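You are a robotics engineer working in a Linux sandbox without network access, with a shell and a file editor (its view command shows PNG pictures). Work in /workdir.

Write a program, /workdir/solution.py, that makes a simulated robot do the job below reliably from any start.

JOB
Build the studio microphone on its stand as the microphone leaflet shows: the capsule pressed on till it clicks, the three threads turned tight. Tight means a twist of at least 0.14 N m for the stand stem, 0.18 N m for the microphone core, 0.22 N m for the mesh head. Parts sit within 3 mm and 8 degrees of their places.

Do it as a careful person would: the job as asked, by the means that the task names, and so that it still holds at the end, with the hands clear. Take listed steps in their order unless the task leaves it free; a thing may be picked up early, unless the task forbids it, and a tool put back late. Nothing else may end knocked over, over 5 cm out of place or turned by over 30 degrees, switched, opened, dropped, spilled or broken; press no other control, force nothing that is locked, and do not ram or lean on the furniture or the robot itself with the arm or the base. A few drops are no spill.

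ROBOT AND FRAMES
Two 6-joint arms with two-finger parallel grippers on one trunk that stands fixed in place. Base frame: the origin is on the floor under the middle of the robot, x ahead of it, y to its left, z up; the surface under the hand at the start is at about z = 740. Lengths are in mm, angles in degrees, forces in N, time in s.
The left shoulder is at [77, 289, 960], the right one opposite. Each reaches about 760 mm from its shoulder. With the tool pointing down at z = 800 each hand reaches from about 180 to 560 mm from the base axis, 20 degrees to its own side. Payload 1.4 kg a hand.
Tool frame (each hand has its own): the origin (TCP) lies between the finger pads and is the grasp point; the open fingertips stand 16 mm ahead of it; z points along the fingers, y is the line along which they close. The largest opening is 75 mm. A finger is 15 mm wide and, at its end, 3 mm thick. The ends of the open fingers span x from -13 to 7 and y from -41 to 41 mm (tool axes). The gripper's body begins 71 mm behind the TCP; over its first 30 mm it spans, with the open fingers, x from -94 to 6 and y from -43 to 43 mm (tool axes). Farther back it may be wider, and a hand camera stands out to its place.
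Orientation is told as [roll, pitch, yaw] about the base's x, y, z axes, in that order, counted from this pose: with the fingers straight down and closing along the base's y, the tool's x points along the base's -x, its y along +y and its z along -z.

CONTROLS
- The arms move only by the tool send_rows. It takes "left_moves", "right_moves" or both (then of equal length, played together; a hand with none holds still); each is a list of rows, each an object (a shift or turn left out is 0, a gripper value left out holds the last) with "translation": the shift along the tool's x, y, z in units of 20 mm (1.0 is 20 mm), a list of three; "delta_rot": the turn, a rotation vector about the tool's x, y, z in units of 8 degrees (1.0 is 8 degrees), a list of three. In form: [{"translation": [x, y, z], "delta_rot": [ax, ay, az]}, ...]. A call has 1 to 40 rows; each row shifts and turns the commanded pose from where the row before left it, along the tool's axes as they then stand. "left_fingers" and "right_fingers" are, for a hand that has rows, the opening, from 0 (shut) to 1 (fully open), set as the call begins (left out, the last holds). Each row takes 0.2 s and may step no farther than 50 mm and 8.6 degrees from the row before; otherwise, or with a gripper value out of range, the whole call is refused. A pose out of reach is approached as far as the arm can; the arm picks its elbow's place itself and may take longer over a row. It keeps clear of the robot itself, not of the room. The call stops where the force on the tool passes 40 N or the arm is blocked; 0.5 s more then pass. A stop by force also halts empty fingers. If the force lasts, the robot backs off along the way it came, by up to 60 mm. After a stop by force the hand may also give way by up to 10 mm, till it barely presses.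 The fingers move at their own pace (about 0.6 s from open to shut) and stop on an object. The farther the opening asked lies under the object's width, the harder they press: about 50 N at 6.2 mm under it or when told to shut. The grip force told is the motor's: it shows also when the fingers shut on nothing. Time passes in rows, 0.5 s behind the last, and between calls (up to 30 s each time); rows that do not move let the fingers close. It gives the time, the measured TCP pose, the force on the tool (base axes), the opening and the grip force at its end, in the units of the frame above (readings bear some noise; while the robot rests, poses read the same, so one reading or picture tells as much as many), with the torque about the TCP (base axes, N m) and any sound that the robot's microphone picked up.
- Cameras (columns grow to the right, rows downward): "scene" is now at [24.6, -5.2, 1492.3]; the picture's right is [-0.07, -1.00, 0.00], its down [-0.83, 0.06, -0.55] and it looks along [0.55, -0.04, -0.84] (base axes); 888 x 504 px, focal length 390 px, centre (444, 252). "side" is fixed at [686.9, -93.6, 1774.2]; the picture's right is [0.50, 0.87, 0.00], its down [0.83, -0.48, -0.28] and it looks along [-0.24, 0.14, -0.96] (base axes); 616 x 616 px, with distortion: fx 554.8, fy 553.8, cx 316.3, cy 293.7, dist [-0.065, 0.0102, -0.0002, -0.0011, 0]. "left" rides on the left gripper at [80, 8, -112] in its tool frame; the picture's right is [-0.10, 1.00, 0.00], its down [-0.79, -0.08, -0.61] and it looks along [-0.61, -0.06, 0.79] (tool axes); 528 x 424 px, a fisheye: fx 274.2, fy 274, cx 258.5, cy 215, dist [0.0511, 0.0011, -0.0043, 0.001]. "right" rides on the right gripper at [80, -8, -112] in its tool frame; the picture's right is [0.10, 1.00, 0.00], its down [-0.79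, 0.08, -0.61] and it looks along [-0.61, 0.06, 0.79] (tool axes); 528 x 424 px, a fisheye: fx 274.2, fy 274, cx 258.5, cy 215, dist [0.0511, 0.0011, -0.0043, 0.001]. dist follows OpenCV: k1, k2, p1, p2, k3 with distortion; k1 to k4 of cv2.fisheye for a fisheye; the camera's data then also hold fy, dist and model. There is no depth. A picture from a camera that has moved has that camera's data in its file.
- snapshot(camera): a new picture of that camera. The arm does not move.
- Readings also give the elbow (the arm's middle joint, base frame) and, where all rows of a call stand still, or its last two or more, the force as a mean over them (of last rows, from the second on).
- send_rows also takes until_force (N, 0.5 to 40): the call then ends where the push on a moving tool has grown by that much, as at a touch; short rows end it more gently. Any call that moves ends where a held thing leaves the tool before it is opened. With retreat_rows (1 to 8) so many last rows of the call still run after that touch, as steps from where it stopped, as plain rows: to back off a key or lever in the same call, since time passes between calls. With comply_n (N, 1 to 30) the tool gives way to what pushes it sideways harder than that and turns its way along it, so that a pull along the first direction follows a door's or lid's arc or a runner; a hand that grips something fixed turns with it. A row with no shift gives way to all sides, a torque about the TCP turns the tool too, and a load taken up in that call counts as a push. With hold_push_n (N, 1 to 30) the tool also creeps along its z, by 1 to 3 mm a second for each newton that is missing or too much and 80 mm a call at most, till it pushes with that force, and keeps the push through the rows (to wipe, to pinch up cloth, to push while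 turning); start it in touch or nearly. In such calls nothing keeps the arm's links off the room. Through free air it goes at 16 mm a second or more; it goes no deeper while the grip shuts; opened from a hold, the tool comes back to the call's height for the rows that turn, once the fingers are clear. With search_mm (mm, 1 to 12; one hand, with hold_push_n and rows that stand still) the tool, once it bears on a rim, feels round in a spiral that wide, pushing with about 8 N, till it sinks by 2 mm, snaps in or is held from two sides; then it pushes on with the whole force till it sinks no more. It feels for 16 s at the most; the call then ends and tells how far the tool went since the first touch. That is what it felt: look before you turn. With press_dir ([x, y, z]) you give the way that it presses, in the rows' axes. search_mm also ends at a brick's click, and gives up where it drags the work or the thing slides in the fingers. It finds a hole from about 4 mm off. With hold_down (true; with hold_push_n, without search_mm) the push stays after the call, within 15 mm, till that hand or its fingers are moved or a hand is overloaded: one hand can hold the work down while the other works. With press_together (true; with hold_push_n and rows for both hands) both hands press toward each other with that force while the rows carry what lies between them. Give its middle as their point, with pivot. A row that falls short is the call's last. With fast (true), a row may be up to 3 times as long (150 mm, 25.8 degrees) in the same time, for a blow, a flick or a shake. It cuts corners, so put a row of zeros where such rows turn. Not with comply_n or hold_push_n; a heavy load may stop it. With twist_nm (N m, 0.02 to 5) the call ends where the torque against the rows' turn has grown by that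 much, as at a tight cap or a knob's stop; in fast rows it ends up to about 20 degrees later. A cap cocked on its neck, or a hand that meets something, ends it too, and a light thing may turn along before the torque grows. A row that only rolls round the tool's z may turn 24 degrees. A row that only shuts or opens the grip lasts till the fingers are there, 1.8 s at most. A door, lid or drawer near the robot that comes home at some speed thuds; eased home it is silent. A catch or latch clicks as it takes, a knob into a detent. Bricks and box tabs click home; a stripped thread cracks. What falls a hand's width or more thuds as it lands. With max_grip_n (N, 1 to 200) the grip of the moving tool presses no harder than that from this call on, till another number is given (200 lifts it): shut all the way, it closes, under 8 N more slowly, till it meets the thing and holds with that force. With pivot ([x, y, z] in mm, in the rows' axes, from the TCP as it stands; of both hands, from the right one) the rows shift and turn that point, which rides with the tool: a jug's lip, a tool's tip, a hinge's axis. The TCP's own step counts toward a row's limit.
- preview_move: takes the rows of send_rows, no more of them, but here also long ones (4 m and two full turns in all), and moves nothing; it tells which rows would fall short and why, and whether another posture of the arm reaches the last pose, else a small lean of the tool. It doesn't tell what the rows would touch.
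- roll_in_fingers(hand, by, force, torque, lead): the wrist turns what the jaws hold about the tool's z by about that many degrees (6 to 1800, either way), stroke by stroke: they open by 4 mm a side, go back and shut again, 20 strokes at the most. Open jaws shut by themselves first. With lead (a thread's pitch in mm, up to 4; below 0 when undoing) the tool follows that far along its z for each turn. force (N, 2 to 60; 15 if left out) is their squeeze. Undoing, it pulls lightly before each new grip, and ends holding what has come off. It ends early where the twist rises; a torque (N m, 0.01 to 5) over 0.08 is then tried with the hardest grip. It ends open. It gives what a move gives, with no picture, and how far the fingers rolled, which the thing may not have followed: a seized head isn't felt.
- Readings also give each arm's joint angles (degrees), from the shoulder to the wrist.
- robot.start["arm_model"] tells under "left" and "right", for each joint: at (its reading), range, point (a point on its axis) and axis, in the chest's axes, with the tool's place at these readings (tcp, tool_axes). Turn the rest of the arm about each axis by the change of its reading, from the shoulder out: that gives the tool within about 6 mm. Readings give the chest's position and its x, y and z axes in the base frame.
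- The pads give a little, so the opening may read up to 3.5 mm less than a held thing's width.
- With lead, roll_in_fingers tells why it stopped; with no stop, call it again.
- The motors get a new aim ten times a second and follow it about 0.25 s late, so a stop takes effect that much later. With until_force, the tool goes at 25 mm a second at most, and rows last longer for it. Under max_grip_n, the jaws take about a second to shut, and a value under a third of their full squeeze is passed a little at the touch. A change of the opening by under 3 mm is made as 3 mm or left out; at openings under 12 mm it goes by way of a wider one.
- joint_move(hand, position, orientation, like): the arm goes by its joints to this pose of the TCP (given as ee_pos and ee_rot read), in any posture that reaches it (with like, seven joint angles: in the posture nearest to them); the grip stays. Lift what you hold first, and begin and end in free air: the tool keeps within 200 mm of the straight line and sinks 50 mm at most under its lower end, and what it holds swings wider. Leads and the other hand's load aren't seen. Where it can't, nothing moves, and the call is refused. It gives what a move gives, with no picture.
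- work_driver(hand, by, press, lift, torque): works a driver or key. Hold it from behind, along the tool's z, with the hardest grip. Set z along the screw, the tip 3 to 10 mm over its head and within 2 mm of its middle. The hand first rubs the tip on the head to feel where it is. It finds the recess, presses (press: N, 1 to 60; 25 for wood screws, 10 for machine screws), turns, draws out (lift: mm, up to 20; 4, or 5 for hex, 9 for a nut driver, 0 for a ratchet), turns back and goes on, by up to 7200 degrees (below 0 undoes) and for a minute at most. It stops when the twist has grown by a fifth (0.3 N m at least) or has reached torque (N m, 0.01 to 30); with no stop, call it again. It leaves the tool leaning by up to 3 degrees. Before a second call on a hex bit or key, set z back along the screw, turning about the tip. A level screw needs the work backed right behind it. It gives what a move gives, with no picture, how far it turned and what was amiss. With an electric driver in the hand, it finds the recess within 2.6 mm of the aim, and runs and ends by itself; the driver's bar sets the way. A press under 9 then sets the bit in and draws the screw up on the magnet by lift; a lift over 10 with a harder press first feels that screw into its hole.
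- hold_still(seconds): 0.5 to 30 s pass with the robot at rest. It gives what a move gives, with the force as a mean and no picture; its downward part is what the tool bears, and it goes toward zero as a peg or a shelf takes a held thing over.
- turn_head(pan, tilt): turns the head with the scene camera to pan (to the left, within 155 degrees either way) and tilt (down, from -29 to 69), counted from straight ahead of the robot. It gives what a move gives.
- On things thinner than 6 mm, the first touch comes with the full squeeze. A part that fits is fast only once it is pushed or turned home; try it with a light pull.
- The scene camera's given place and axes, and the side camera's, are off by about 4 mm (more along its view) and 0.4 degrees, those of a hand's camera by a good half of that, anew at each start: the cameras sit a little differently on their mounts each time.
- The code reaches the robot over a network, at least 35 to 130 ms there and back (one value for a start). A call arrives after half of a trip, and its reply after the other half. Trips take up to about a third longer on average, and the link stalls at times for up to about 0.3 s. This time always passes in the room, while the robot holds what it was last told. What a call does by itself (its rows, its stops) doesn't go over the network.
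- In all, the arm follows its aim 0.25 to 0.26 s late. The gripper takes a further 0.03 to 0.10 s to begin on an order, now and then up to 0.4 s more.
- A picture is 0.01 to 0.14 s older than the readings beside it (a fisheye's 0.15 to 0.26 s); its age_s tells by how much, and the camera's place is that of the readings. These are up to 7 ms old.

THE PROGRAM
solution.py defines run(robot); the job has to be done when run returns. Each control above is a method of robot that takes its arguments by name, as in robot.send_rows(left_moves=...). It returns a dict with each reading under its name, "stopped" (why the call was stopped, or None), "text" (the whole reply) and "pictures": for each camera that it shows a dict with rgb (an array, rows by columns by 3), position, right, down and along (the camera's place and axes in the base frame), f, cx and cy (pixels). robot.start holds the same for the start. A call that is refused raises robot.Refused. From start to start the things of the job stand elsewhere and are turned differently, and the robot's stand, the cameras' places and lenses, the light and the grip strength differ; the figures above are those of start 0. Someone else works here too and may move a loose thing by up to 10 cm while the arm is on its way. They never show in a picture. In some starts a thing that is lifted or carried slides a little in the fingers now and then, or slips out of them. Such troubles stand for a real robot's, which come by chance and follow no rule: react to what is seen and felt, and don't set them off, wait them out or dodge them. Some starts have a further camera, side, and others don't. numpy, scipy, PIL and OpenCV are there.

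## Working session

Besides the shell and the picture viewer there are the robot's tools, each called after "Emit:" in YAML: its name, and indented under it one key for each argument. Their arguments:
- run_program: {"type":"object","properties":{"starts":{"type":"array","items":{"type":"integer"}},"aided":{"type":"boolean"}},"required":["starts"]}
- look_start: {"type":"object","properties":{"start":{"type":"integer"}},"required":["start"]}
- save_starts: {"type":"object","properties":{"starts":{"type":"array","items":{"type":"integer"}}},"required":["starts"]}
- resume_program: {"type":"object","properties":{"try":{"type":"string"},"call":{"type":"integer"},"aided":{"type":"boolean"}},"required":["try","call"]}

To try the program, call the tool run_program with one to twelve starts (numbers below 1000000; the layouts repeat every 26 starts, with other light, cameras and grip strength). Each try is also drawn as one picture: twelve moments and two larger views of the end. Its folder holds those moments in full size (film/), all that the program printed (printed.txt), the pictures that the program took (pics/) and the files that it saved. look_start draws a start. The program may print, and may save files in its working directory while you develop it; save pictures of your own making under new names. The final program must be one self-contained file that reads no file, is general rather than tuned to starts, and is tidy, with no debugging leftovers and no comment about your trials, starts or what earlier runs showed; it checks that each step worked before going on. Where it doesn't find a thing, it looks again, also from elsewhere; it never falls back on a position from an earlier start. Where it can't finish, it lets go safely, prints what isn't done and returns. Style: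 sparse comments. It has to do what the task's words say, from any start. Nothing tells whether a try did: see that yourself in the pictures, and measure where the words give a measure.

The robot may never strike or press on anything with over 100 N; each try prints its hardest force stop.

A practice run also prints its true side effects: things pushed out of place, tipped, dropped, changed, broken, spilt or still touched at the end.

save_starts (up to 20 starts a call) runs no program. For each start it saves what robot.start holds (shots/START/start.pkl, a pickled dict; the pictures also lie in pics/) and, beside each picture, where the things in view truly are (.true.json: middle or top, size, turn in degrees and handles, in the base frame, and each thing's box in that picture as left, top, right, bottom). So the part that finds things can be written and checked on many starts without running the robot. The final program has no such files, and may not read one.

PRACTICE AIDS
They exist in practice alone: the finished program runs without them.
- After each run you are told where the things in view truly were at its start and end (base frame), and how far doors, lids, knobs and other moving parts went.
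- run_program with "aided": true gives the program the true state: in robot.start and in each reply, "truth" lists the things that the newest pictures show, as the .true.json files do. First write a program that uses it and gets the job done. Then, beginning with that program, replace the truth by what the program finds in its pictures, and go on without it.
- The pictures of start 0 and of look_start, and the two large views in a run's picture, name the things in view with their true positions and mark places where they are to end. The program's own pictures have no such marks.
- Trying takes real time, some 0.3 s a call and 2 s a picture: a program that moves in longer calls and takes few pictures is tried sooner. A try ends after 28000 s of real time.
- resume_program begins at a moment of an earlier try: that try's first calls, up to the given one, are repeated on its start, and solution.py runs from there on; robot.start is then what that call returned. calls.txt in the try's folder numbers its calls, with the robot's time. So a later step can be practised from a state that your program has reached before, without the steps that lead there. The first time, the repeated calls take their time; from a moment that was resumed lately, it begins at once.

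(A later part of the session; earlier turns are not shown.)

```bash
cd /workdir; cat src/40_arm.py
```

```text
# ---------------------------------------------------------------- arms

PARK = {"left": [280, 450, 1000], "right": [280, -450, 1000]}
STIFFNESS = np.radians([80, 80, 80, 10, 10, 10])
FRICTION = np.array([0.15, 0.34, 0.22, 0.17, 0.17, 0.17])
# Past this angle of the elbow, the joints' friction reads as a large force on the tool.
STRETCHED = -57
LEVERS = np.array([8.0, 8, 7, 4, 3, 2])
SHAKE = np.outer(np.r_[0, 10:-1:-1] / 10 * (-1) ** np.arange(12), [0.45, 1.0, -0.7, 0.5, -0.45, 0.45])
FINGER_RIDGE = np.array([[5.8, 3.5, 12], [5.8, 4.2, 7.5], [5.8, 5.3, 0.7], [5.8, 7.7, -12.2], [5.8, 9.5, -17.4],
                         [5.8, 13.7, -27], [5.8, 17.2, -35.8], [5.8, 21.9, -47]])
FINGER_BACK = np.array([[-3, 0.3, 15.2], [-8.1, 0.3, 13.2], [-13.5, 0.3, 7.3], [-21.7, 0.45, -1.6], [-28.7, 0.9, -11],
                        [-36.3, 1.4, -19.9]])
CAMERA_PLACE = np.array([79.5, 7.8, -111.9])
CAMERA_AXES = np.array([[-0.0976, -0.7872, -0.609], [0.9952, -0.0771, -0.0598], [0.0001, -0.6119, 0.791]])


def finger_outline(opening):
    edges = []
    for sign in (1, -1):
        for line, outward in ((FINGER_RIDGE, sign * Y), (FINGER_BACK, Z - 3 * sign * Y)):
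            points, tangents = polyline((line + [0, opening / 2, 0]) * [1, sign, 1], 3)
            edges.append((points, tangents, np.tile(unit(outward), (len(points), 1)), np.zeros(len(points), bool)))
    return joined(edges)


class Calibration:
    """How the hand and its camera truly lie for given readings, as a Kalman filter fed by pictures."""

    OFFSET, ROOT, SAG, MOUNT, LOCAL = slice(0, 6), slice(6, 9), slice(9, 13), slice(13, 19), slice(19, 25)
    SPREAD = np.r_[1, 1, 1, 1.8, 1.8, 2, 7, 7, 5, 0.05, 0.1, 0.3, 0.3, 2.2, 2.2, 2.2, 0.3, 0.3, 0.3,
                   1.0, 1.0, 1.3, 0.25, 0.25, 0.3]
    PLAY = 0.12

    def __init__(self, chain, side):
        self.chain = chain
        self.x = np.zeros(len(self.SPREAD))
        self.x[self.SAG] = 0.02, 0.1, 0.1, 0
        self.P = np.diag(self.SPREAD ** 2)
        self.slack = 0.0
        mirror = np.array([1, 1 if side == "left" else -1, 1])
        axes = mirror[:, None] * CAMERA_AXES * [mirror[1], 1, 1]
        self.nominal_mount = pose(Rotation.from_matrix(axes).as_matrix(), CAMERA_PLACE * mirror)

    def _bend(self, q, x):
        bend = x[..., self.OFFSET].copy() + 0 * q
        bend[..., 0] -= self.slack
        bend[..., 1:5] += x[..., self.SAG] * self.chain.gravity(q)
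        return bend

    def tool(self, q, x=None):
        x = self.x if x is None else x
        return nudge(shift(x[..., self.ROOT]) @ self.chain.tool(q + self._bend(q, x)), x[..., self.LOCAL])

    def joints(self, T):
        """The readings at which the tool truly has the poses T."""
        true = self.chain.joints(shift(-self.x[self.ROOT]) @ nudge(T, -self.x[self.LOCAL]))
        return true - self._bend(np.nan_to_num(true) - self.x[self.OFFSET], self.x)

    def mount(self, x=None):
        return nudge(self.nominal_mount, (self.x if x is None else x)[..., self.MOUNT])

    def displace(self, step):
        self.x[self.LOCAL][:3] += step

    def moved(self, change):
        self.slack = np.clip(self.slack + change[0], -self.PLAY, self.PLAY)
        keep = np.ones(len(self.x))
        keep[self.LOCAL] = np.exp(-norm(change) / 40 - 0.02)
        self.x *= keep
        self.P = self.P * np.outer(keep, keep) + np.diag((1 - keep ** 2) * self.SPREAD ** 2)

    def _learn(self, view, camera, locate, least, loose=()):
        view.T = camera(self.x)
        J = step_between(view.T, camera(self.x + 0.01 * np.eye(len(self.x)))).T / 0.01
        before = np.diag(np.r_[np.zeros(6), loose] ** 2)
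        before[:6, :6] = J @ self.P @ J.T
        step, after, matched, is_loose = locate(before)
        good = matched.sum() >= least and step @ np.linalg.solve(before, step) < 40
        if good:
            gain = self.P @ J.T @ np.linalg.inv(before[:6, :6])
            self.x = self.x + gain @ step[:6]
            self.P = self.P - gain @ (before - after)[:6, :6] @ gain.T
        view.T = camera(self.x)
        return (step[6:], np.sqrt(np.trace(after[6:, 6:])), (matched & is_loose).sum()) if good else None

    def learn_mount(self, view, opening):
        return self._learn(view, self.mount, lambda spread: view.locate(
            lambda: finger_outline(opening), -view.bright, -np.inf, spread), 45)

    def learn_place(self, view, q, board, base, doubt):
        """Learns from the board's edges. Gives the base's shift, the doubt left and its edges matched, or None."""
        return self._learn(view, lambda x: self.tool(q, x) @ self.mount(x),
                           lambda spread: locate_on_board(view, board, base, spread), 30, [doubt, doubt])


class Arm:
    """One arm with its hand. Poses handed in and out are true ones; the calibration stands between."""

    def __init__(self, robot, side, pair):
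        self.robot, self.side, self.pair = robot, side, pair
        self.chain = Chain(robot.start, side)
        self.model = Calibration(self.chain, side)
        self.q, self.drag = None, np.zeros(6)
        self.shut, self.part, self.grip = False, None, None
        self.read(robot.start)
        self.command, self.home = self.q.copy(), self.chain.joints(pose(TOOL_DOWN, PARK[side]))

    def read(self, reply):
        side = self.side
        R = Rotation.from_euler("xyz", reply[side + "_ee_rot"], degrees=True).as_matrix() @ TOOL_DOWN
        q = self.chain.joints(pose(R, reply[side + "_ee_pos"]))
        if self.q is not None:
            self.model.moved(q - self.q)
        self.q, self.reply, self.opening = q, reply, reply[side + "_gripper_width"]

    @property
    def pose(self):
        return self.model.tool(self.q)

    @property
    def held_pose(self):
        return self.pose @ self.grip.H

    def run(self, commands, opening=None, **options):
        """Plays joint commands, one a row, or more where a step would be too long."""
        q = np.vstack([self.command, commands])
        if np.isnan(q).any():
            raise Trouble("a pose is out of reach")
        steps = step_between(self.chain.tool(q[:-1]), self.chain.tool(q[1:]))
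        counts = 1 + np.maximum(norm(steps[:, :3]) / 47, norm(steps[:, 3:]) / 8.2).astype(int)
        commands = np.vstack([np.linspace(a, b, n + 1)[1:] for a, b, n in zip(q, q[1:], counts)])
        if opening is not None:
            options[self.side + "_fingers"] = float(np.clip(opening / 75, 0, 1))
        for first in range(0, len(commands), 40):
            chunk = np.vstack([self.command, commands[first:first + 40]])
            poses = self.chain.tool(chunk)
            steps = inverse(poses[:-1]) @ poses[1:]
            rows = [{"translation": (D[:3, 3] / 20).tolist(), "delta_rot": (turn_vector(D[:3, :3]) / 8).tolist()}
                    for D in steps]
            self.read(self.robot.send_rows(**{self.side + "_moves": rows}, **options))
            self.command = chunk[-1]
            for change in np.diff(chunk, axis=0):
                self.drag = np.clip(self.drag + change, -FRICTION, FRICTION)
            if self.reply["stopped"] or any(key.startswith(self.side + " hand out of reach") for key in self.reply):
                self.halt()
            if self.part is not None and not self.spans(self.grip.width):
                raise Trouble("the %s slipped in the fingers" % self.part.name)

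    def halt(self):
        """After a stop either hand may have backed off, and is commanded to where it has got to."""
        last = self.reply
        rest = self.robot.hold_still(seconds=1.5)
        for arm in self.pair:
            arm.read(rest)
            arm.command = arm.q.copy()
        self.reply = last
        raise Trouble("a move of the %s hand fell short (%s)" % (self.side, last["stopped"] or "out of reach"))

    def spans(self, width):
        return max(width - 5.5, 1.5) < self.opening < width + 2.5

    def parked(self):
        return np.abs(self.q - self.home).max() < 3

    def go_home(self):
        """Goes to the parking place by the joints; the robot's command is then known exactly."""
        self.read(self.robot.joint_move(hand=self.side, position=PARK[self.side], orientation=[0, 0, 0]))
        self.command = self.home.copy()

    def follow(self, waypoints, speed=1.0):
        """Moves through joint waypoints, easing in and out and lingering at corners."""
        q = np.vstack([self.command, waypoints])
        if np.isnan(q).any():
            raise Trouble("a pose is out of reach")
        q = np.vstack([np.linspace(a, b, int(np.abs(b - a).max()) + 2) for a, b in zip(q, q[1:])])
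        poses = self.chain.tool(q)
        steps = step_between(poses[:-1], poses[1:])
        cost = np.max([norm(steps[:, :3]) / 38, norm(steps[:, 3:]) / 7.5, np.abs(np.diff(q, axis=0)).max(1) / 9], 0)
        if len(q) > 3:
            ways = unit(np.diff(q, axis=0) * LEVERS)
            cost[1:-1] += (cost[1:-1] < 1e-9) * (1 - dot(ways[:-2], ways[2:])) * speed * (norm(q[-1] - q[0]) > 5)
        time = np.r_[0, np.cumsum(cost / speed + 1e-9)]
        n = int(np.ceil(time[-1] + min(2, 2 * time[-1])))
        pace = np.minimum(1, np.minimum(np.arange(1, n + 1), np.arange(n, 0, -1)) / 2.9)
        at = np.cumsum(pace) / pace.sum() * time[-1]
        rows = np.array([np.interp(at, time, joint) for joint in q.T]).T
        self.run(np.vstack([rows, rows[-1], rows[-1]]))

    def line(self, target, speed=1.0):
        self.follow(self.model.joints(straight(self.pose, target)), speed)

    def glide(self, waypoints, speed=0.4):
        """Follows a short way with the lead that the joints' friction calls for."""
        self.follow(waypoints + np.clip(waypoints - self.q, -FRICTION, FRICTION), speed)

    def settle(self, target, within=0.6, rounds=3, tip=np.eye(4)):
        """Brings the tip to its target. A dying shake undoes the joints' friction and shows where the command truly is."""
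        self.command = np.clip(self.command, self.q + self.drag - 0.3, self.q + self.drag + 0.3)
        for _ in range(rounds):
            miss = step_between(self.pose @ tip, target @ tip)
            if norm(miss[:2]) < within and abs(miss[2]) < 0.7 + within and norm(miss[3:]) < 1:
                break
            self.run(self.model.joints(target) + SHAKE)
            self.drag, self.command = np.zeros(6), 0.4 * self.command + 0.6 * self.q

    def lean(self, q, force, torque=(0, 0, 0)):
        """The lead of the command with which the tool exerts this force (N) and torque (N m)."""
        return self.chain.jacobian(q).T @ np.r_[np.degrees(force) / 1000, torque] / STIFFNESS

    def effort(self):
        """The likeliest force and torque that the tool exerts, from how far the joints trail their command."""
        A = self.chain.jacobian(self.q).T * np.r_[np.degrees([1e-3] * 3), 1, 1, 1]
        usual, noise = np.diag([3, 3, 5, 0.12, 0.12, 0.6]) ** 2, np.diag(0.2 * STIFFNESS) ** 2
        trail = self.command - self.q - self.drag
        return usual @ A.T @ np.linalg.solve(A @ usual @ A.T + noise, STIFFNESS * trail)

    def fingers(self, opening):
        if abs(opening - self.opening) > 3:
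            self.run([self.command] * (2 + int(abs(opening - self.opening) / 15)), opening)

    def squeeze(self, force, width):
        self.shut = True
        self.run([self.command] * 6, 0, max_grip_n=force)
        if not self.spans(width):
            raise Trouble("a grip on %.0f mm closed to %.0f mm" % (width, self.opening))

    def take(self, part, grip):
        H = inverse(self.pose) @ part.pose
        self.squeeze(part.squeeze, grip.width)
        self.part, self.grip = part, squared(H, grip)
        part.pose, part.held = None, True

    def release(self):
        """Stops pushing, then opens the fingers a little."""
        part, self.part, self.shut = self.part, None, False
        if part is not None:
            part.held, part.released = False, self.held_pose
        opening = max(self.opening, self.grip.width if part else 0) + 2 * MARGIN + 1.5
        with suppress(Trouble):
            self.follow([self.q], 0.5)
        self.fingers(min(75, opening))

    def snapshot(self):
        return View(self.robot.snapshot(camera=self.side)["pictures"][self.side])

    def gap(self, q, solids, opening=None):
        """Clearance of the forearm and the hand at the joint angles q (n, 6): as it is, or empty and so far open."""
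        balls = hand_balls(self.opening if opening is None else opening)
        if opening is None and self.part is not None:
            balls = np.vstack([balls, np.pad(carry(self.grip.H, self.part.points), [(0, 0), (0, 1)])])
        shoulder, elbow, fourth, centre, _ = self.chain.links(q)
        T, motor = self.model.tool(q), self.chain.motor(q)
        links = np.stack([fourth, (2 * fourth + elbow) / 3, (centre + 2 * motor) / 3, motor], 1)
        upper = shoulder[:, None] + np.linspace(-0.2, 1, 7)[:, None] * (elbow - shoulder)[:, None]
        own = norm(upper - carry(T, [CAMERA_PLACE * [1, 0, 1]])).min(1) - 88
        return np.min([clearance(carry(T, balls[:, :3]), balls[:, 3], solids),
                       clearance(links, np.array([55.0, 55, 44, 44]), solids), np.where(own < 0, own, np.inf)], 0)

    def solids(self):
        """The arm as it stands, for the other one to keep clear of."""
        shoulder, elbow, fourth, centre, _ = self.chain.links(self.q)
        T, half = self.pose, self.opening / 2
        load = [] if self.part is None else self.part.solids(self.held_pose, 10)
        return [rod(shoulder, elbow, 45), rod(elbow, fourth, 50), rod(fourth, centre, 40),
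                rod(centre, self.chain.motor(self.q), 35),
                box(T, [-94, -48, -200], [8, 48, -56], 10), box(T, [8, -20, -140], [105, 20, -95], 10),
                box(T, [-65, -half - 22, -56], [7, half + 22, -20], 10),
                box(T, [-32, -half - 8, -20], [7, half + 8, 16], 10)] + load

    def _raised(self, q):
        """Postures that lift the hand from q, drawing it back or tipping it up where the arm is too short."""
        T, found = self.model.tool(q), []
        back, tip = grid(np.arange(0, 161, 20.0), np.arange(0, 41, 5.0))
        order = np.argsort(back + 3 * tip)
        steps = np.c_[-np.outer(back, heading(q[0])), -np.outer(tip, heading(q[0] + 90))][order]
        for up, drawn in ((25, 0), (50, 0), (90, 0), (150, 20), (220, 60), (40, 50), (120, 130), (260, 160)):
            options = self.model.joints(nudge(T, steps + np.r_[up * Z - drawn * heading(q[0]), 0, 0, 0]))
            found += list(options[self.chain.room(options) > 2][:1])
        return found

    def _escape(self, q, solids):
        """Postures that lead from q, step by step, to more room, and on upward from there."""
        draw, found = np.random.default_rng(0), [q]
        for _ in range(5):
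            ways = found[-1] + np.linspace(0, 35, 6)[:, None, None] * unit(draw.normal(size=(120, 6))) / LEVERS
            gaps = self.gap(ways.reshape(-1, 6), solids).reshape(6, -1)
            gain = (gaps[-1] - gaps[0]) * (gaps.min(0) >= gaps[0]) * (self.chain.room(ways[-1]) > 1)
            if gaps[0, 0] > 30 or gain.max() < 1:
                break
            found.append(ways[-1, gain.argmax()])
        return found[1:] + self._raised(found[-1]) * (len(found) > 1)

    def route(self, goal, solids):
        """Joint waypoints that lead to goal clear of the solids: the shortest way through a few drawn postures."""
        ends = np.array([self.q, goal])
        tight = self.gap(ends, solids)

        def free(q, margin):
            away = norm((q[:, None] - ends) * LEVERS)
            return self.gap(q, solids) > np.minimum(margin, (tight - 0.7 + away / 6).min(1))

        draw = np.random.default_rng(0)
        seeds = np.array([q for end in ends for q in self._raised(end) + self._escape(end, solids)] + list(ends))
        share = draw.random((500, 1))
        drawn = share * draw.choice(seeds, 500) + (1 - share) * draw.choice(seeds, 500)
        drawn += draw.normal(size=(500, 6)) * [4, 12, 10, 14, 10, 10] - [0, 8, 0, 8, 0, 0]
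        drawn = drawn[self.chain.room(drawn) > 3]
        for margin in (28, 15, 5):
            nodes = np.vstack([ends, seeds[:-2][free(seeds[:-2], margin)], drawn[free(drawn, margin + 8)][:70]])
            lengths, sound = norm((nodes[:, None] - nodes) * LEVERS) + 30, set()
            for _ in range(250):
                before = dijkstra(lengths, indices=1, return_predecessors=True)[1]
                if before[0] < 0:
                    break
                path = [0]
                while path[-1] != 1:
                    path.append(before[path[-1]])
                for a, b in set(zip(path, path[1:])) - sound:
                    if free(np.linspace(nodes[a], nodes[b], int(lengths[a, b] / 5)), margin).all():
                        sound.add((a, b))
                    else:
                        lengths[a, b] = lengths[b, a] = np.inf
                if sound.issuperset(zip(path, path[1:])):
                    return nodes[path[1:]]
        raise Trouble("the %s hand has no free way" % self.side)

    def way_out(self, T, height, solids):
        """Joint waypoints, from T on, that draw the hand clear within the plane of its pads, upward if it can."""
        closing, best, merit = T[:3, 1], None, 0
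        up, home = (unit(way - dot(way, closing) * closing) for way in (Z, unit((self.chain.root - T[:3, 3]) * [1, 1, 0])))
        back = unit(-T[:3, 2] + dot(T[:3, 2], up) * up)
        ways = [up, up + 0.3 * home, up + 0.5 * back, up + 0.7 * home, up + 1.2 * back, 1.2 * back + 0.3 * up, -1.2 * T[:3, 2]]
        share = np.linspace(0, 1, int(height / 3) + 2)[:, None]
        for tip, way in itertools.product((0, 8, -8, 18, -18), ways):
            q = self.model.joints(nudge(T, share * np.r_[height * way, tip * closing]))
            q = q[np.minimum.accumulate(self.chain.room(q)) > 0.5]
            gaps = self.gap(q, solids)
            q = q[np.minimum.accumulate(gaps) > np.minimum(gaps[:1], 6) - 1]
            score = len(q) / len(share) + (len(q) > 0 and (self.part is not None or gaps[len(q) - 1] > 10))
            score -= 0.1 * (len(q) > 0 and q[-1, 2] < min(q[0, 2] - 1, STRETCHED))
            if score > merit:
                best, merit = q, score
            if merit == 2:
                break
        if best is None:
            raise Trouble("a pose is out of reach")
        return best

    def vantage(self, point, distance, solids, screens, shun=None, rise=52):
        """Joint angles for a look at point past the screens, and its cost; across the sight from shun, if given."""
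        side, up, low, far = grid(np.arange(0, 360, 15.0), np.arange(5, 81, 10.0), np.array([-10.0, 2, 14, 26]),
                                  np.array([1, 1.25, 1.6, 2.1]))
        sight = aim(side, 90 - up)[..., 2]
        R = aim(side, 90 - up + low - 37.7)
        q = self.model.joints(pose(R, point - (distance * far)[:, None] * sight - R @ self.model.mount()[:3, 3]))
        cost = norm(q - self.q) / 150 + np.abs(up - rise) / 25 + np.abs(low - 12) / 25 + 2.5 * np.log(far)
        cost += np.maximum(0, 1 - self.chain.room(q) / 15)
        if shun is not None:
            cost += 4 * np.cos(np.radians(side - bearing(point - shun))) ** 2
        keep = np.flatnonzero(self.chain.room(q) > 4)
        keep = keep[self.gap(q[keep], solids) > 18]
        if not len(keep):
            return None, np.inf
        rays = point - (np.linspace(0.12, 1, 36) * distance * far[keep, None])[..., None] * sight[keep, None]
        free = clearance(rays, np.zeros(36), [screen._replace(pad=0) for screen in screens])
        cost = cost[keep] + np.clip(14 - free, 0, 20) / 3
        return q[keep[cost.argmin()]], cost.min()
```

```bash
cd /workdir; cat src/50_grasp.py src/60_bench.py
```

```text
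# ---------------------------------------------------------------- choosing grips

# H is the part's pose in the tool's frame, lean its tilt there, cost what the grip's weakness costs.
Grip = namedtuple("Grip", "H lean width cost")
# start is the part's pose, and spin and askew (a pose in the tool's frame) tell how the open fingers come round it.
Move = namedtuple("Move", "arm grip start spin askew target")
REGRIP_COST = 1.5


@cache
def grips_of(part):
    """Grips across the part's walls; the part leans in the plane of the pads."""
    grips = []
    for band, lean in itertools.product(part.bands, np.arange(-140, 141, 5.0)):
        R = about(Y, 180 + lean)
        inward, up = -R[:, 0], R[:, 2]
        wall = np.arange(band.low + 0.5, band.high)
        corner = np.array([PAD_FRONT if lean >= 0 else -8, 0, 16])
        hand, fingers = hand_balls(2 * band.radius + 2 * MARGIN), hand_balls(2 * band.radius + 2.5)
        found = []
        for low, offset in itertools.product(np.arange(band.low - 14, band.high, 2.0), np.arange(-12, 13, 2.0)):
            H = pose(R @ about(Z, band.spin), corner + offset * inward - low * up)
            line = H[:3, 3] + wall[:, None] * up + np.outer([-2, 0, 2], inward)[:, None]
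            touch = ((line[..., 0] > -9) & (line[..., 0] < 6.5) & (line[..., 2] > -12) & (line[..., 2] < 15.5)).sum(1).min()
            lever = abs(low + 8 - part.height / 2) * min(part.radius, 22) / 2000
            found.append((low, offset, H, 3 * max(0, 1 - touch / 18) ** 2 + lever if touch >= 4 else np.inf))
        for _, group in itertools.groupby(found, lambda grip: (grip[0] + 4) // max(2, min(part.height // 7, 12))):
            _, _, H, cost = min(group, key=lambda grip: grip[3] + 0.02 * abs(grip[1]))
            if (np.isfinite(cost) and clearance(hand[None, :, :3], hand[:, 3], part.solids(H))[0] > 2
                    and clearance(fingers[None, :, :3], fingers[:, 3], part.solids(H))[0] > 1):
                grips.append(Grip(H, lean, 2 * band.radius, cost))
    return grips


def squared(H, grip):
    """The pose H in the tool's frame, once the pads have closed on the part as in grip."""
    lean = np.degrees(np.arctan2(-H[0, 2], -H[2, 2]))
    return grip._replace(H=pose(about(Y, lean - grip.lean) @ grip.H[:3, :3], H[:3, 3] * [1, 0, 1]), lean=lean)


def askew(grip, angle):
    """The grip with the pads at an angle to the part's walls; they square the part as they close."""
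    origin, axis = grip.H[:3, 3], grip.H[:3, 2]
    return grip._replace(H=swing(origin + axis * dot(8 * Z - origin, axis), np.cross(Y, axis), angle) @ grip.H)


def tool_for(T, spin, H):
    return T @ pose(about(Z, spin)) @ inverse(H)


def tool_like(part, T, H, old):
    """The tool pose that has the part at T in the grip H and closes most nearly as old does."""
    spin = bearing(old[:3, 1] @ T[:3, :3]) - bearing(Y @ H[:3, :3])
    return tool_for(T, spin * part.round, H)


def lifted(T, height):
    """Tool poses raised within the plane of the pads."""
    closing = T[..., :3, 1]
    return shift(np.asarray(height)[..., None] * unit(Z - closing[..., 2:] * closing)) @ T


def posture_cost(arm, T, solids, floors, opening, rise):
    """How awkward it is to have the tool at the poses T (n, 4, 4) and to rise from there."""
    cost = np.full(len(T), np.inf)
    balls = hand_balls(opening)
    at = np.flatnonzero((T[:, 2, :3] @ balls[:, :3].T - balls[:, 3]).min(1) + T[:, 2, 3] > TABLE_Z)
    at = at[arm.chain.room(arm.chain.joints(T[at])) > -5]
    q = arm.model.joints(T[at])
    room = np.minimum(arm.chain.room(q), arm.chain.room(arm.model.joints(lifted(T[at], rise))))
    at, q, room = at[room > 2], q[room > 2], room[room > 2]
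    low = clearance(carry(T[at], balls[:, :3]), balls[:, 3], floors)
    at, q, room, low = (values[low > 0.6] for values in (at, q, room, low))
    gap, far = arm.gap(q, solids, opening), norm((T[at, :3, 3] - arm.chain.root)[:, :2])
    clear = at[gap > 0.5]
    above, behind = (arm.gap(np.nan_to_num(arm.model.joints(out)), solids, opening)
                     for out in (lifted(T[clear], 25), T[clear] @ shift(-30 * Z)))
    gap[gap > 0.5] = np.minimum(gap[gap > 0.5], np.maximum(above, behind))
    cost[at] = np.where(gap > 0.5, 2 * np.maximum(0, 1 - room / 15) ** 2 + 2 * np.maximum(0, 1 - gap / 12) ** 2
                        + 0.7 * np.maximum(0, 1 - low / 4) + 2 * T[at, 2, 1] ** 2
                        + (q[:, 4] / 110) ** 2 + (q[:, 5] / 200) ** 2 + np.maximum(0, far - 500) / 130, np.inf)
    return cost


def reach_costs(arm, spins, poses, grips, solids, board, rise=30):
    """The cost for each pose of a part, each grip and each spin about the part's axis."""
    costs = np.empty((len(poses), len(grips), len(spins)))
    widths = np.array([grip.width for grip in grips])
    for width in np.unique(widths):
        tools = tool_for(pose(), spins, np.array([grip.H for grip in grips if grip.width == width])[:, None])
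        for cost, T in zip(costs, poses):
            cost[widths == width] = posture_cost(arm, T @ tools.reshape(-1, 4, 4), solids, floors(board),
                                                 width + 2 * MARGIN, rise).reshape(tools.shape[:2])
    return costs


def shuts_freely(part, T, grip, solids):
    """Whether the fingers can close on the part at T without meeting these solids."""
    balls = hand_balls(grip.width)
    return clearance(carry(tool_for(T, 0, grip.H), balls[:, :3])[None], balls[:, 3], solids)[0] > 0.5


def strokes(costs, limit=3.5):
    """For each spin, through how many degrees the hand can turn clockwise from there."""
    free, left = costs < limit, np.zeros(costs.shape)
    for _ in range(costs.shape[-1]):
        left = np.where(free & np.roll(free, 1, -1), np.roll(left, 1, -1) + 360 / costs.shape[-1], 0)
    return left


def resting_places(part, board, solids, arms):
    """Poses, upright and lying, at free spots of the board within easy reach."""
    size = min(part.size, 55)
    x, y = grid(*[np.arange(size + 8 - half, half - size - 7, 10.0) for half in BOARD_HALF])
    spots = carry(board, np.c_[x, y, 0 * x + 12])
    free = clearance(spots[:, None], np.zeros(1), solids, size + 45) - size
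    cost = np.min([np.abs(norm(spots[:, :2] - arm.chain.root[:2]) - 330) for arm in arms], 0) / 4 - free
    cost[free < 12] = np.inf
    axes = np.vstack([Z, heading(np.arange(0, 360, 45.0))])[[part.round] + [part.height > 15] * 8]
    poses = np.zeros((0, 4, 4))
    while np.isfinite(cost.min()) and len(poses) < 8 * len(axes):
        spot = spots[cost.argmin()]
        cost[norm(spots - spot) < 75] = np.inf
        found = part.rest(part.around(spot, axes), board)
        points = carry(found, part.points)
        on_board = (np.abs(carry(inverse(board) @ found, part.points)[..., :2]) < BOARD_HALF).all((1, 2))
        poses = np.vstack([poses, found[on_board & (clearance(points, 0 * points[0, :, 0], solids) > 8)]])
    return poses


def plan_move(part, grips, arms, finish, board, solids, shunned=()):
    """The next move of the part: straight to its place (target None), or to a resting place for a better grip.

    finish gives, for each arm and grip, the cost of putting the part in its place.
    """
    weak = np.array([grip.cost for grip in grips])
    poses = np.array([part.pose] + [part.flipped(part.pose)] * part.either_way)
    picks, angles = [], []
    for angle in (0, -7, 7, -14, 14, -21, 21, -28, 28) if part.round else (0,):
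        if picks and (np.min(picks[0]) < 2 or abs(angle) > 14 and np.min(picks) < 1 + (angle / 14) ** 2):
            break
        slanted, near = [askew(grip, angle) for grip in grips], solids + part.solids(pad=2) * bool(angle)
        picks.append(np.array([reach_costs(arm, part.spins, poses, slanted, near, board) for arm in arms]) + (angle / 14) ** 2)
        angles.append(angle)
    picks = np.array(picks)
    tried = [[sum(move.arm is arm and abs(move.grip.lean - grip.lean) < 15 for move in shunned) for grip in grips]
             for arm in arms]
    start = picks.min((0, 2, 4)) + weak + tried
    total, targets = (start + finish)[None], [None]
    if total.min() > 2 * REGRIP_COST:
        places = resting_places(part, board, solids, arms)
        there = np.full((len(places),) + start.shape, np.inf)
        for hand, arm in enumerate(arms):
            useful = np.union1d(np.argsort(start[hand])[:110], np.argsort(finish[hand] + weak)[:60])
            there[:, hand, useful] = reach_costs(arm, part.spins[::2], places, [grips[k] for k in useful], solids, board).min(-1)
        left = (there + weak + finish).min((1, 2)) + REGRIP_COST
        for _ in range(2):
            onward = np.minimum(finish, (there + left[:, None, None]).min(0, initial=np.inf))
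            left = (there + weak + onward).min((1, 2)) + REGRIP_COST
        total, targets = np.vstack([total, start + there + left[:, None, None]]), targets + list(places)
    if not np.isfinite(total.min()):
        raise Trouble("no grip on the %s leads to its place" % part.name)
    target, arm, grip = cheapest(total)
    slant, way, spin = cheapest(picks[:, arm, :, grip])
    return Move(arms[arm], grips[grip], poses[way], part.spins[spin], askew(grips[grip], angles[slant]).H, targets[target])


# ---------------------------------------------------------------- the bench

# Spots of the board's frame that each hand looks at to search the bench. The first two serve for its calibration.
SWEEP = {"left": [(0, 170, 400), (0, 0, 300), (0, 400, 300), (190, 330, 300), (190, 80, 300), (-110, 200, 280)],
         "right": [(0, -170, 400), (0, 0, 300), (190, -200, 300), (-110, -150, 280)]}


class Bench:
    """The two arms at the layout: they look, find parts, pick them up and put them down."""

    def __init__(self, robot):
        self.robot, self.arms = robot, []
        self.arms += [Arm(robot, side, self.arms) for side in PARK]
        self.layout, self.head, self.whites, self.tried = None, None, {}, []
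        self.mishaps = Trouble, ValueError, robot.Refused

    def other(self, arm):
        return self.arms[arm is self.arms[0]]

    def solids(self, *without):
        return self.layout.solids(*without) + keep_out(self.layout.board)

    def obstacles(self, arm):
        return floors(self.layout.board) + self.solids() + self.other(arm).solids()

    def begin(self):
        for arm in self.arms:
            arm.go_home()
        for pan, tilt in ((0, 58), (8, 52), (-8, 64)):
            self.robot.turn_head(pan=pan, tilt=tilt)
            view = self.head_view()
            board = find_board(view)
            if board is not None:
                break
        else:
            raise Trouble("the work board is not to be seen")
        self.layout, self.head = Layout(board), view.T
        self.survey()
        self.sweep(2)
        for part in self.layout.loose():
            if part.pose is None:
                self.layout.seek(part, [])

    def head_view(self):
        return View(self.robot.snapshot(camera="scene")["pictures"]["scene"])

    def balance(self, view, camera):
        white = board_colour(view, self.layout.board)
        view.white = self.whites[camera] = self.whites.get(camera, view.log.mean()) if white is None else white

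    def survey(self):
        for arm in self.arms:
            self.park(arm)
        view = self.head_view()
        view.T = self.head
        self.balance(view, "scene")
        self.layout.survey(view)

    def sweep(self, count=None, rise=52):
        for arm in self.arms:
            for x, y, distance in SWEEP[arm.side][:count]:
                spot = carry(self.layout.board, [[x, y, 0]])[0]
                if self.face(arm, spot, distance, self.layout.solids(self.layout.base), rise=rise):
                    self.layout.note(self.look(arm))
            self.park(arm)

    def look(self, arm):
        """A picture from the hand, which also trims the arm's calibration and the base's place."""
        view, layout, base = arm.snapshot(), self.layout, self.layout.base
        if arm.opening > 20 and arm.part is None:
            arm.model.learn_mount(view, arm.opening)
        view.T, view.screens = arm.pose @ arm.model.mount(), self.other(arm).solids()
        for hand in self.arms:
            for piece in hand_pieces(hand.opening):
                view.shade(view.covered, carry(hand.pose, piece), 2)
        hands = view.covered.copy()
        load = [] if arm.part is None else arm.part.solids(arm.held_pose)
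        for solid in layout.solids(base) + base.solids()[1:] + view.screens + load:
            view.shade(view.covered, corners(solid), 4)
        found = arm.model.learn_place(view, arm.q, layout.board, base.pose[:3, 3], base.doubt)
        if found is not None and found[2] > 15:
            layout.move_stack(shift([*found[0], 0]))
            base.doubt = max(0.5, found[1])
        self.balance(view, arm.side)
        view.covered = hands
        return view

    def travel(self, arm, goal):
        try:
            way = arm.route(goal, self.obstacles(arm))
        except Trouble:
            self.rise(arm, 50)
            way = arm.route(goal, self.obstacles(arm))
        arm.follow(way)

    def face(self, arm, point, distance, screens, shun=None, rise=52):
        """Brings the hand's camera to where it sees the point. False where there is no such place."""
        goal = arm.vantage(point, distance, self.obstacles(arm), screens, shun, rise)[0]
        if goal is not None:
            self.travel(arm, goal)
        return goal is not None

    def park(self, arm):
        if not arm.parked():
            self.travel(arm, arm.home)
            arm.go_home()

    def hover(self, arm, T, height):
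        """Travels to where the way in to the tool pose T begins."""
        self.park(self.other(arm))
        self.travel(arm, arm.way_out(T, height, self.obstacles(arm))[-1])

    def rise(self, arm, height=45):
        arm.follow(arm.way_out(arm.pose, height, self.obstacles(arm)), 0.5)

    def descend(self, arm, T, height=45):
        """Goes the way in to the tool pose T, with a halt to trim the aim."""
        way = arm.way_out(T, height, self.obstacles(arm))[::-1]
        if len(way) > 5:
            arm.glide(way[:-3], 0.6)
            arm.settle(arm.model.tool(way[-4]), 1.5, 1)
        arm.glide(way[-3:])
        arm.settle(T, 1, 2)

    def close_view(self, part, shun=None):
        """A picture of the part's believed place from the hand that gets the best one."""
        point, screens = part.middle(), self.layout.solids(part)
        distance, solids = max(210, 2 * part.height), floors(self.layout.board) + self.solids()
        arm = min(self.arms, key=lambda arm: arm.vantage(point, distance, solids, screens, shun)[1]
                  + norm(point - arm.chain.root) / 150)
        self.park(self.other(arm))
        if not self.face(arm, point, distance, screens, shun):
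            raise Trouble("no hand gets a look at the %s" % part.name)
        return self.look(arm)

    def find(self, part):
        """Makes sure of a loose part's pose by a close look, searching ever wider for it."""
        shunned = []
        for attempt in range(5):
            if part.pose is None:
                self.survey()
            if part.pose is None or clashes(part, part.pose, shunned):
                self.sweep(rise=(52, 70, 35)[attempt % 3])
                self.layout.seek(part, shunned)
            if part.pose is not None:
                if self.layout.confirm(part, self.close_view(part)):
                    return
                shunned, part.pose = part.solids() + shunned * (attempt % 3 < 2), None
        raise Trouble("the %s is not to be found" % part.name)

    def pick(self, part, move):
        """Picks the part up as planned. False where a last look shows it elsewhere."""
        arm, part.pose = move.arm, move.start
        T = tool_for(part.pose, move.spin, move.askew)
        self.tried.append(move)
        arm.fingers(move.grip.width + 2 * MARGIN)
        self.hover(arm, T, 45)
        view = self.look(arm)
        astray = anchor(view, [part], self.layout.solids(part), part.middle(), 7)
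        if not self.layout.confirm(part, view):
            part.pose = None
        if part.pose is None or (np.abs(part.pose - move.start)[:3, 2:] > [0.12, 4]).any():
            self.tried.pop()
            return False
        part.pose = shift(-astray) @ part.pose
        self.descend(arm, tool_like(part, part.pose, move.askew, T))
        self.layout.views = []
        arm.take(part, move.grip)
        self.rise(arm)
        return True

    def put_down(self, arm, targets):
        """Lays or stands the held part at the handiest of these poses."""
        part = arm.part
        for drop in (0, 2, 4, 7, 10):
            costs = reach_costs(arm, part.spins, shift(drop * Z) @ targets, [arm.grip], self.solids(), self.layout.board)[:, 0]
            if np.isfinite(costs).any():
                break
        else:
            raise Trouble("there is no place to put the %s down" % part.name)
        target, spin = cheapest(costs)
        T = shift(drop * Z) @ tool_for(targets[target], part.spins[spin], arm.grip.H)
        self.hover(arm, T, 40)
        self.look(arm)
        self.descend(arm, lifted(T, -0.5), 40)
        arm.release()
        part.pose, part.doubt = targets[target], 2
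        self.rise(arm)

    def fetch(self, part, finish):
        """Gets the part into a grip that finish, a cost for arms and grips, allows. Gives the arm."""
        for arm in self.arms:
            if arm.part is part:
                return arm
        for _ in range(8):
            self.find(part)
            move = plan_move(part, grips_of(part), self.arms, finish, self.layout.board, self.solids(part), self.tried)
            if self.pick(part, move):
                if move.target is None:
                    return move.arm
                self.put_down(move.arm, move.target[None])
                self.tried.pop()
        raise Trouble("the %s could not be picked up" % part.name)
```

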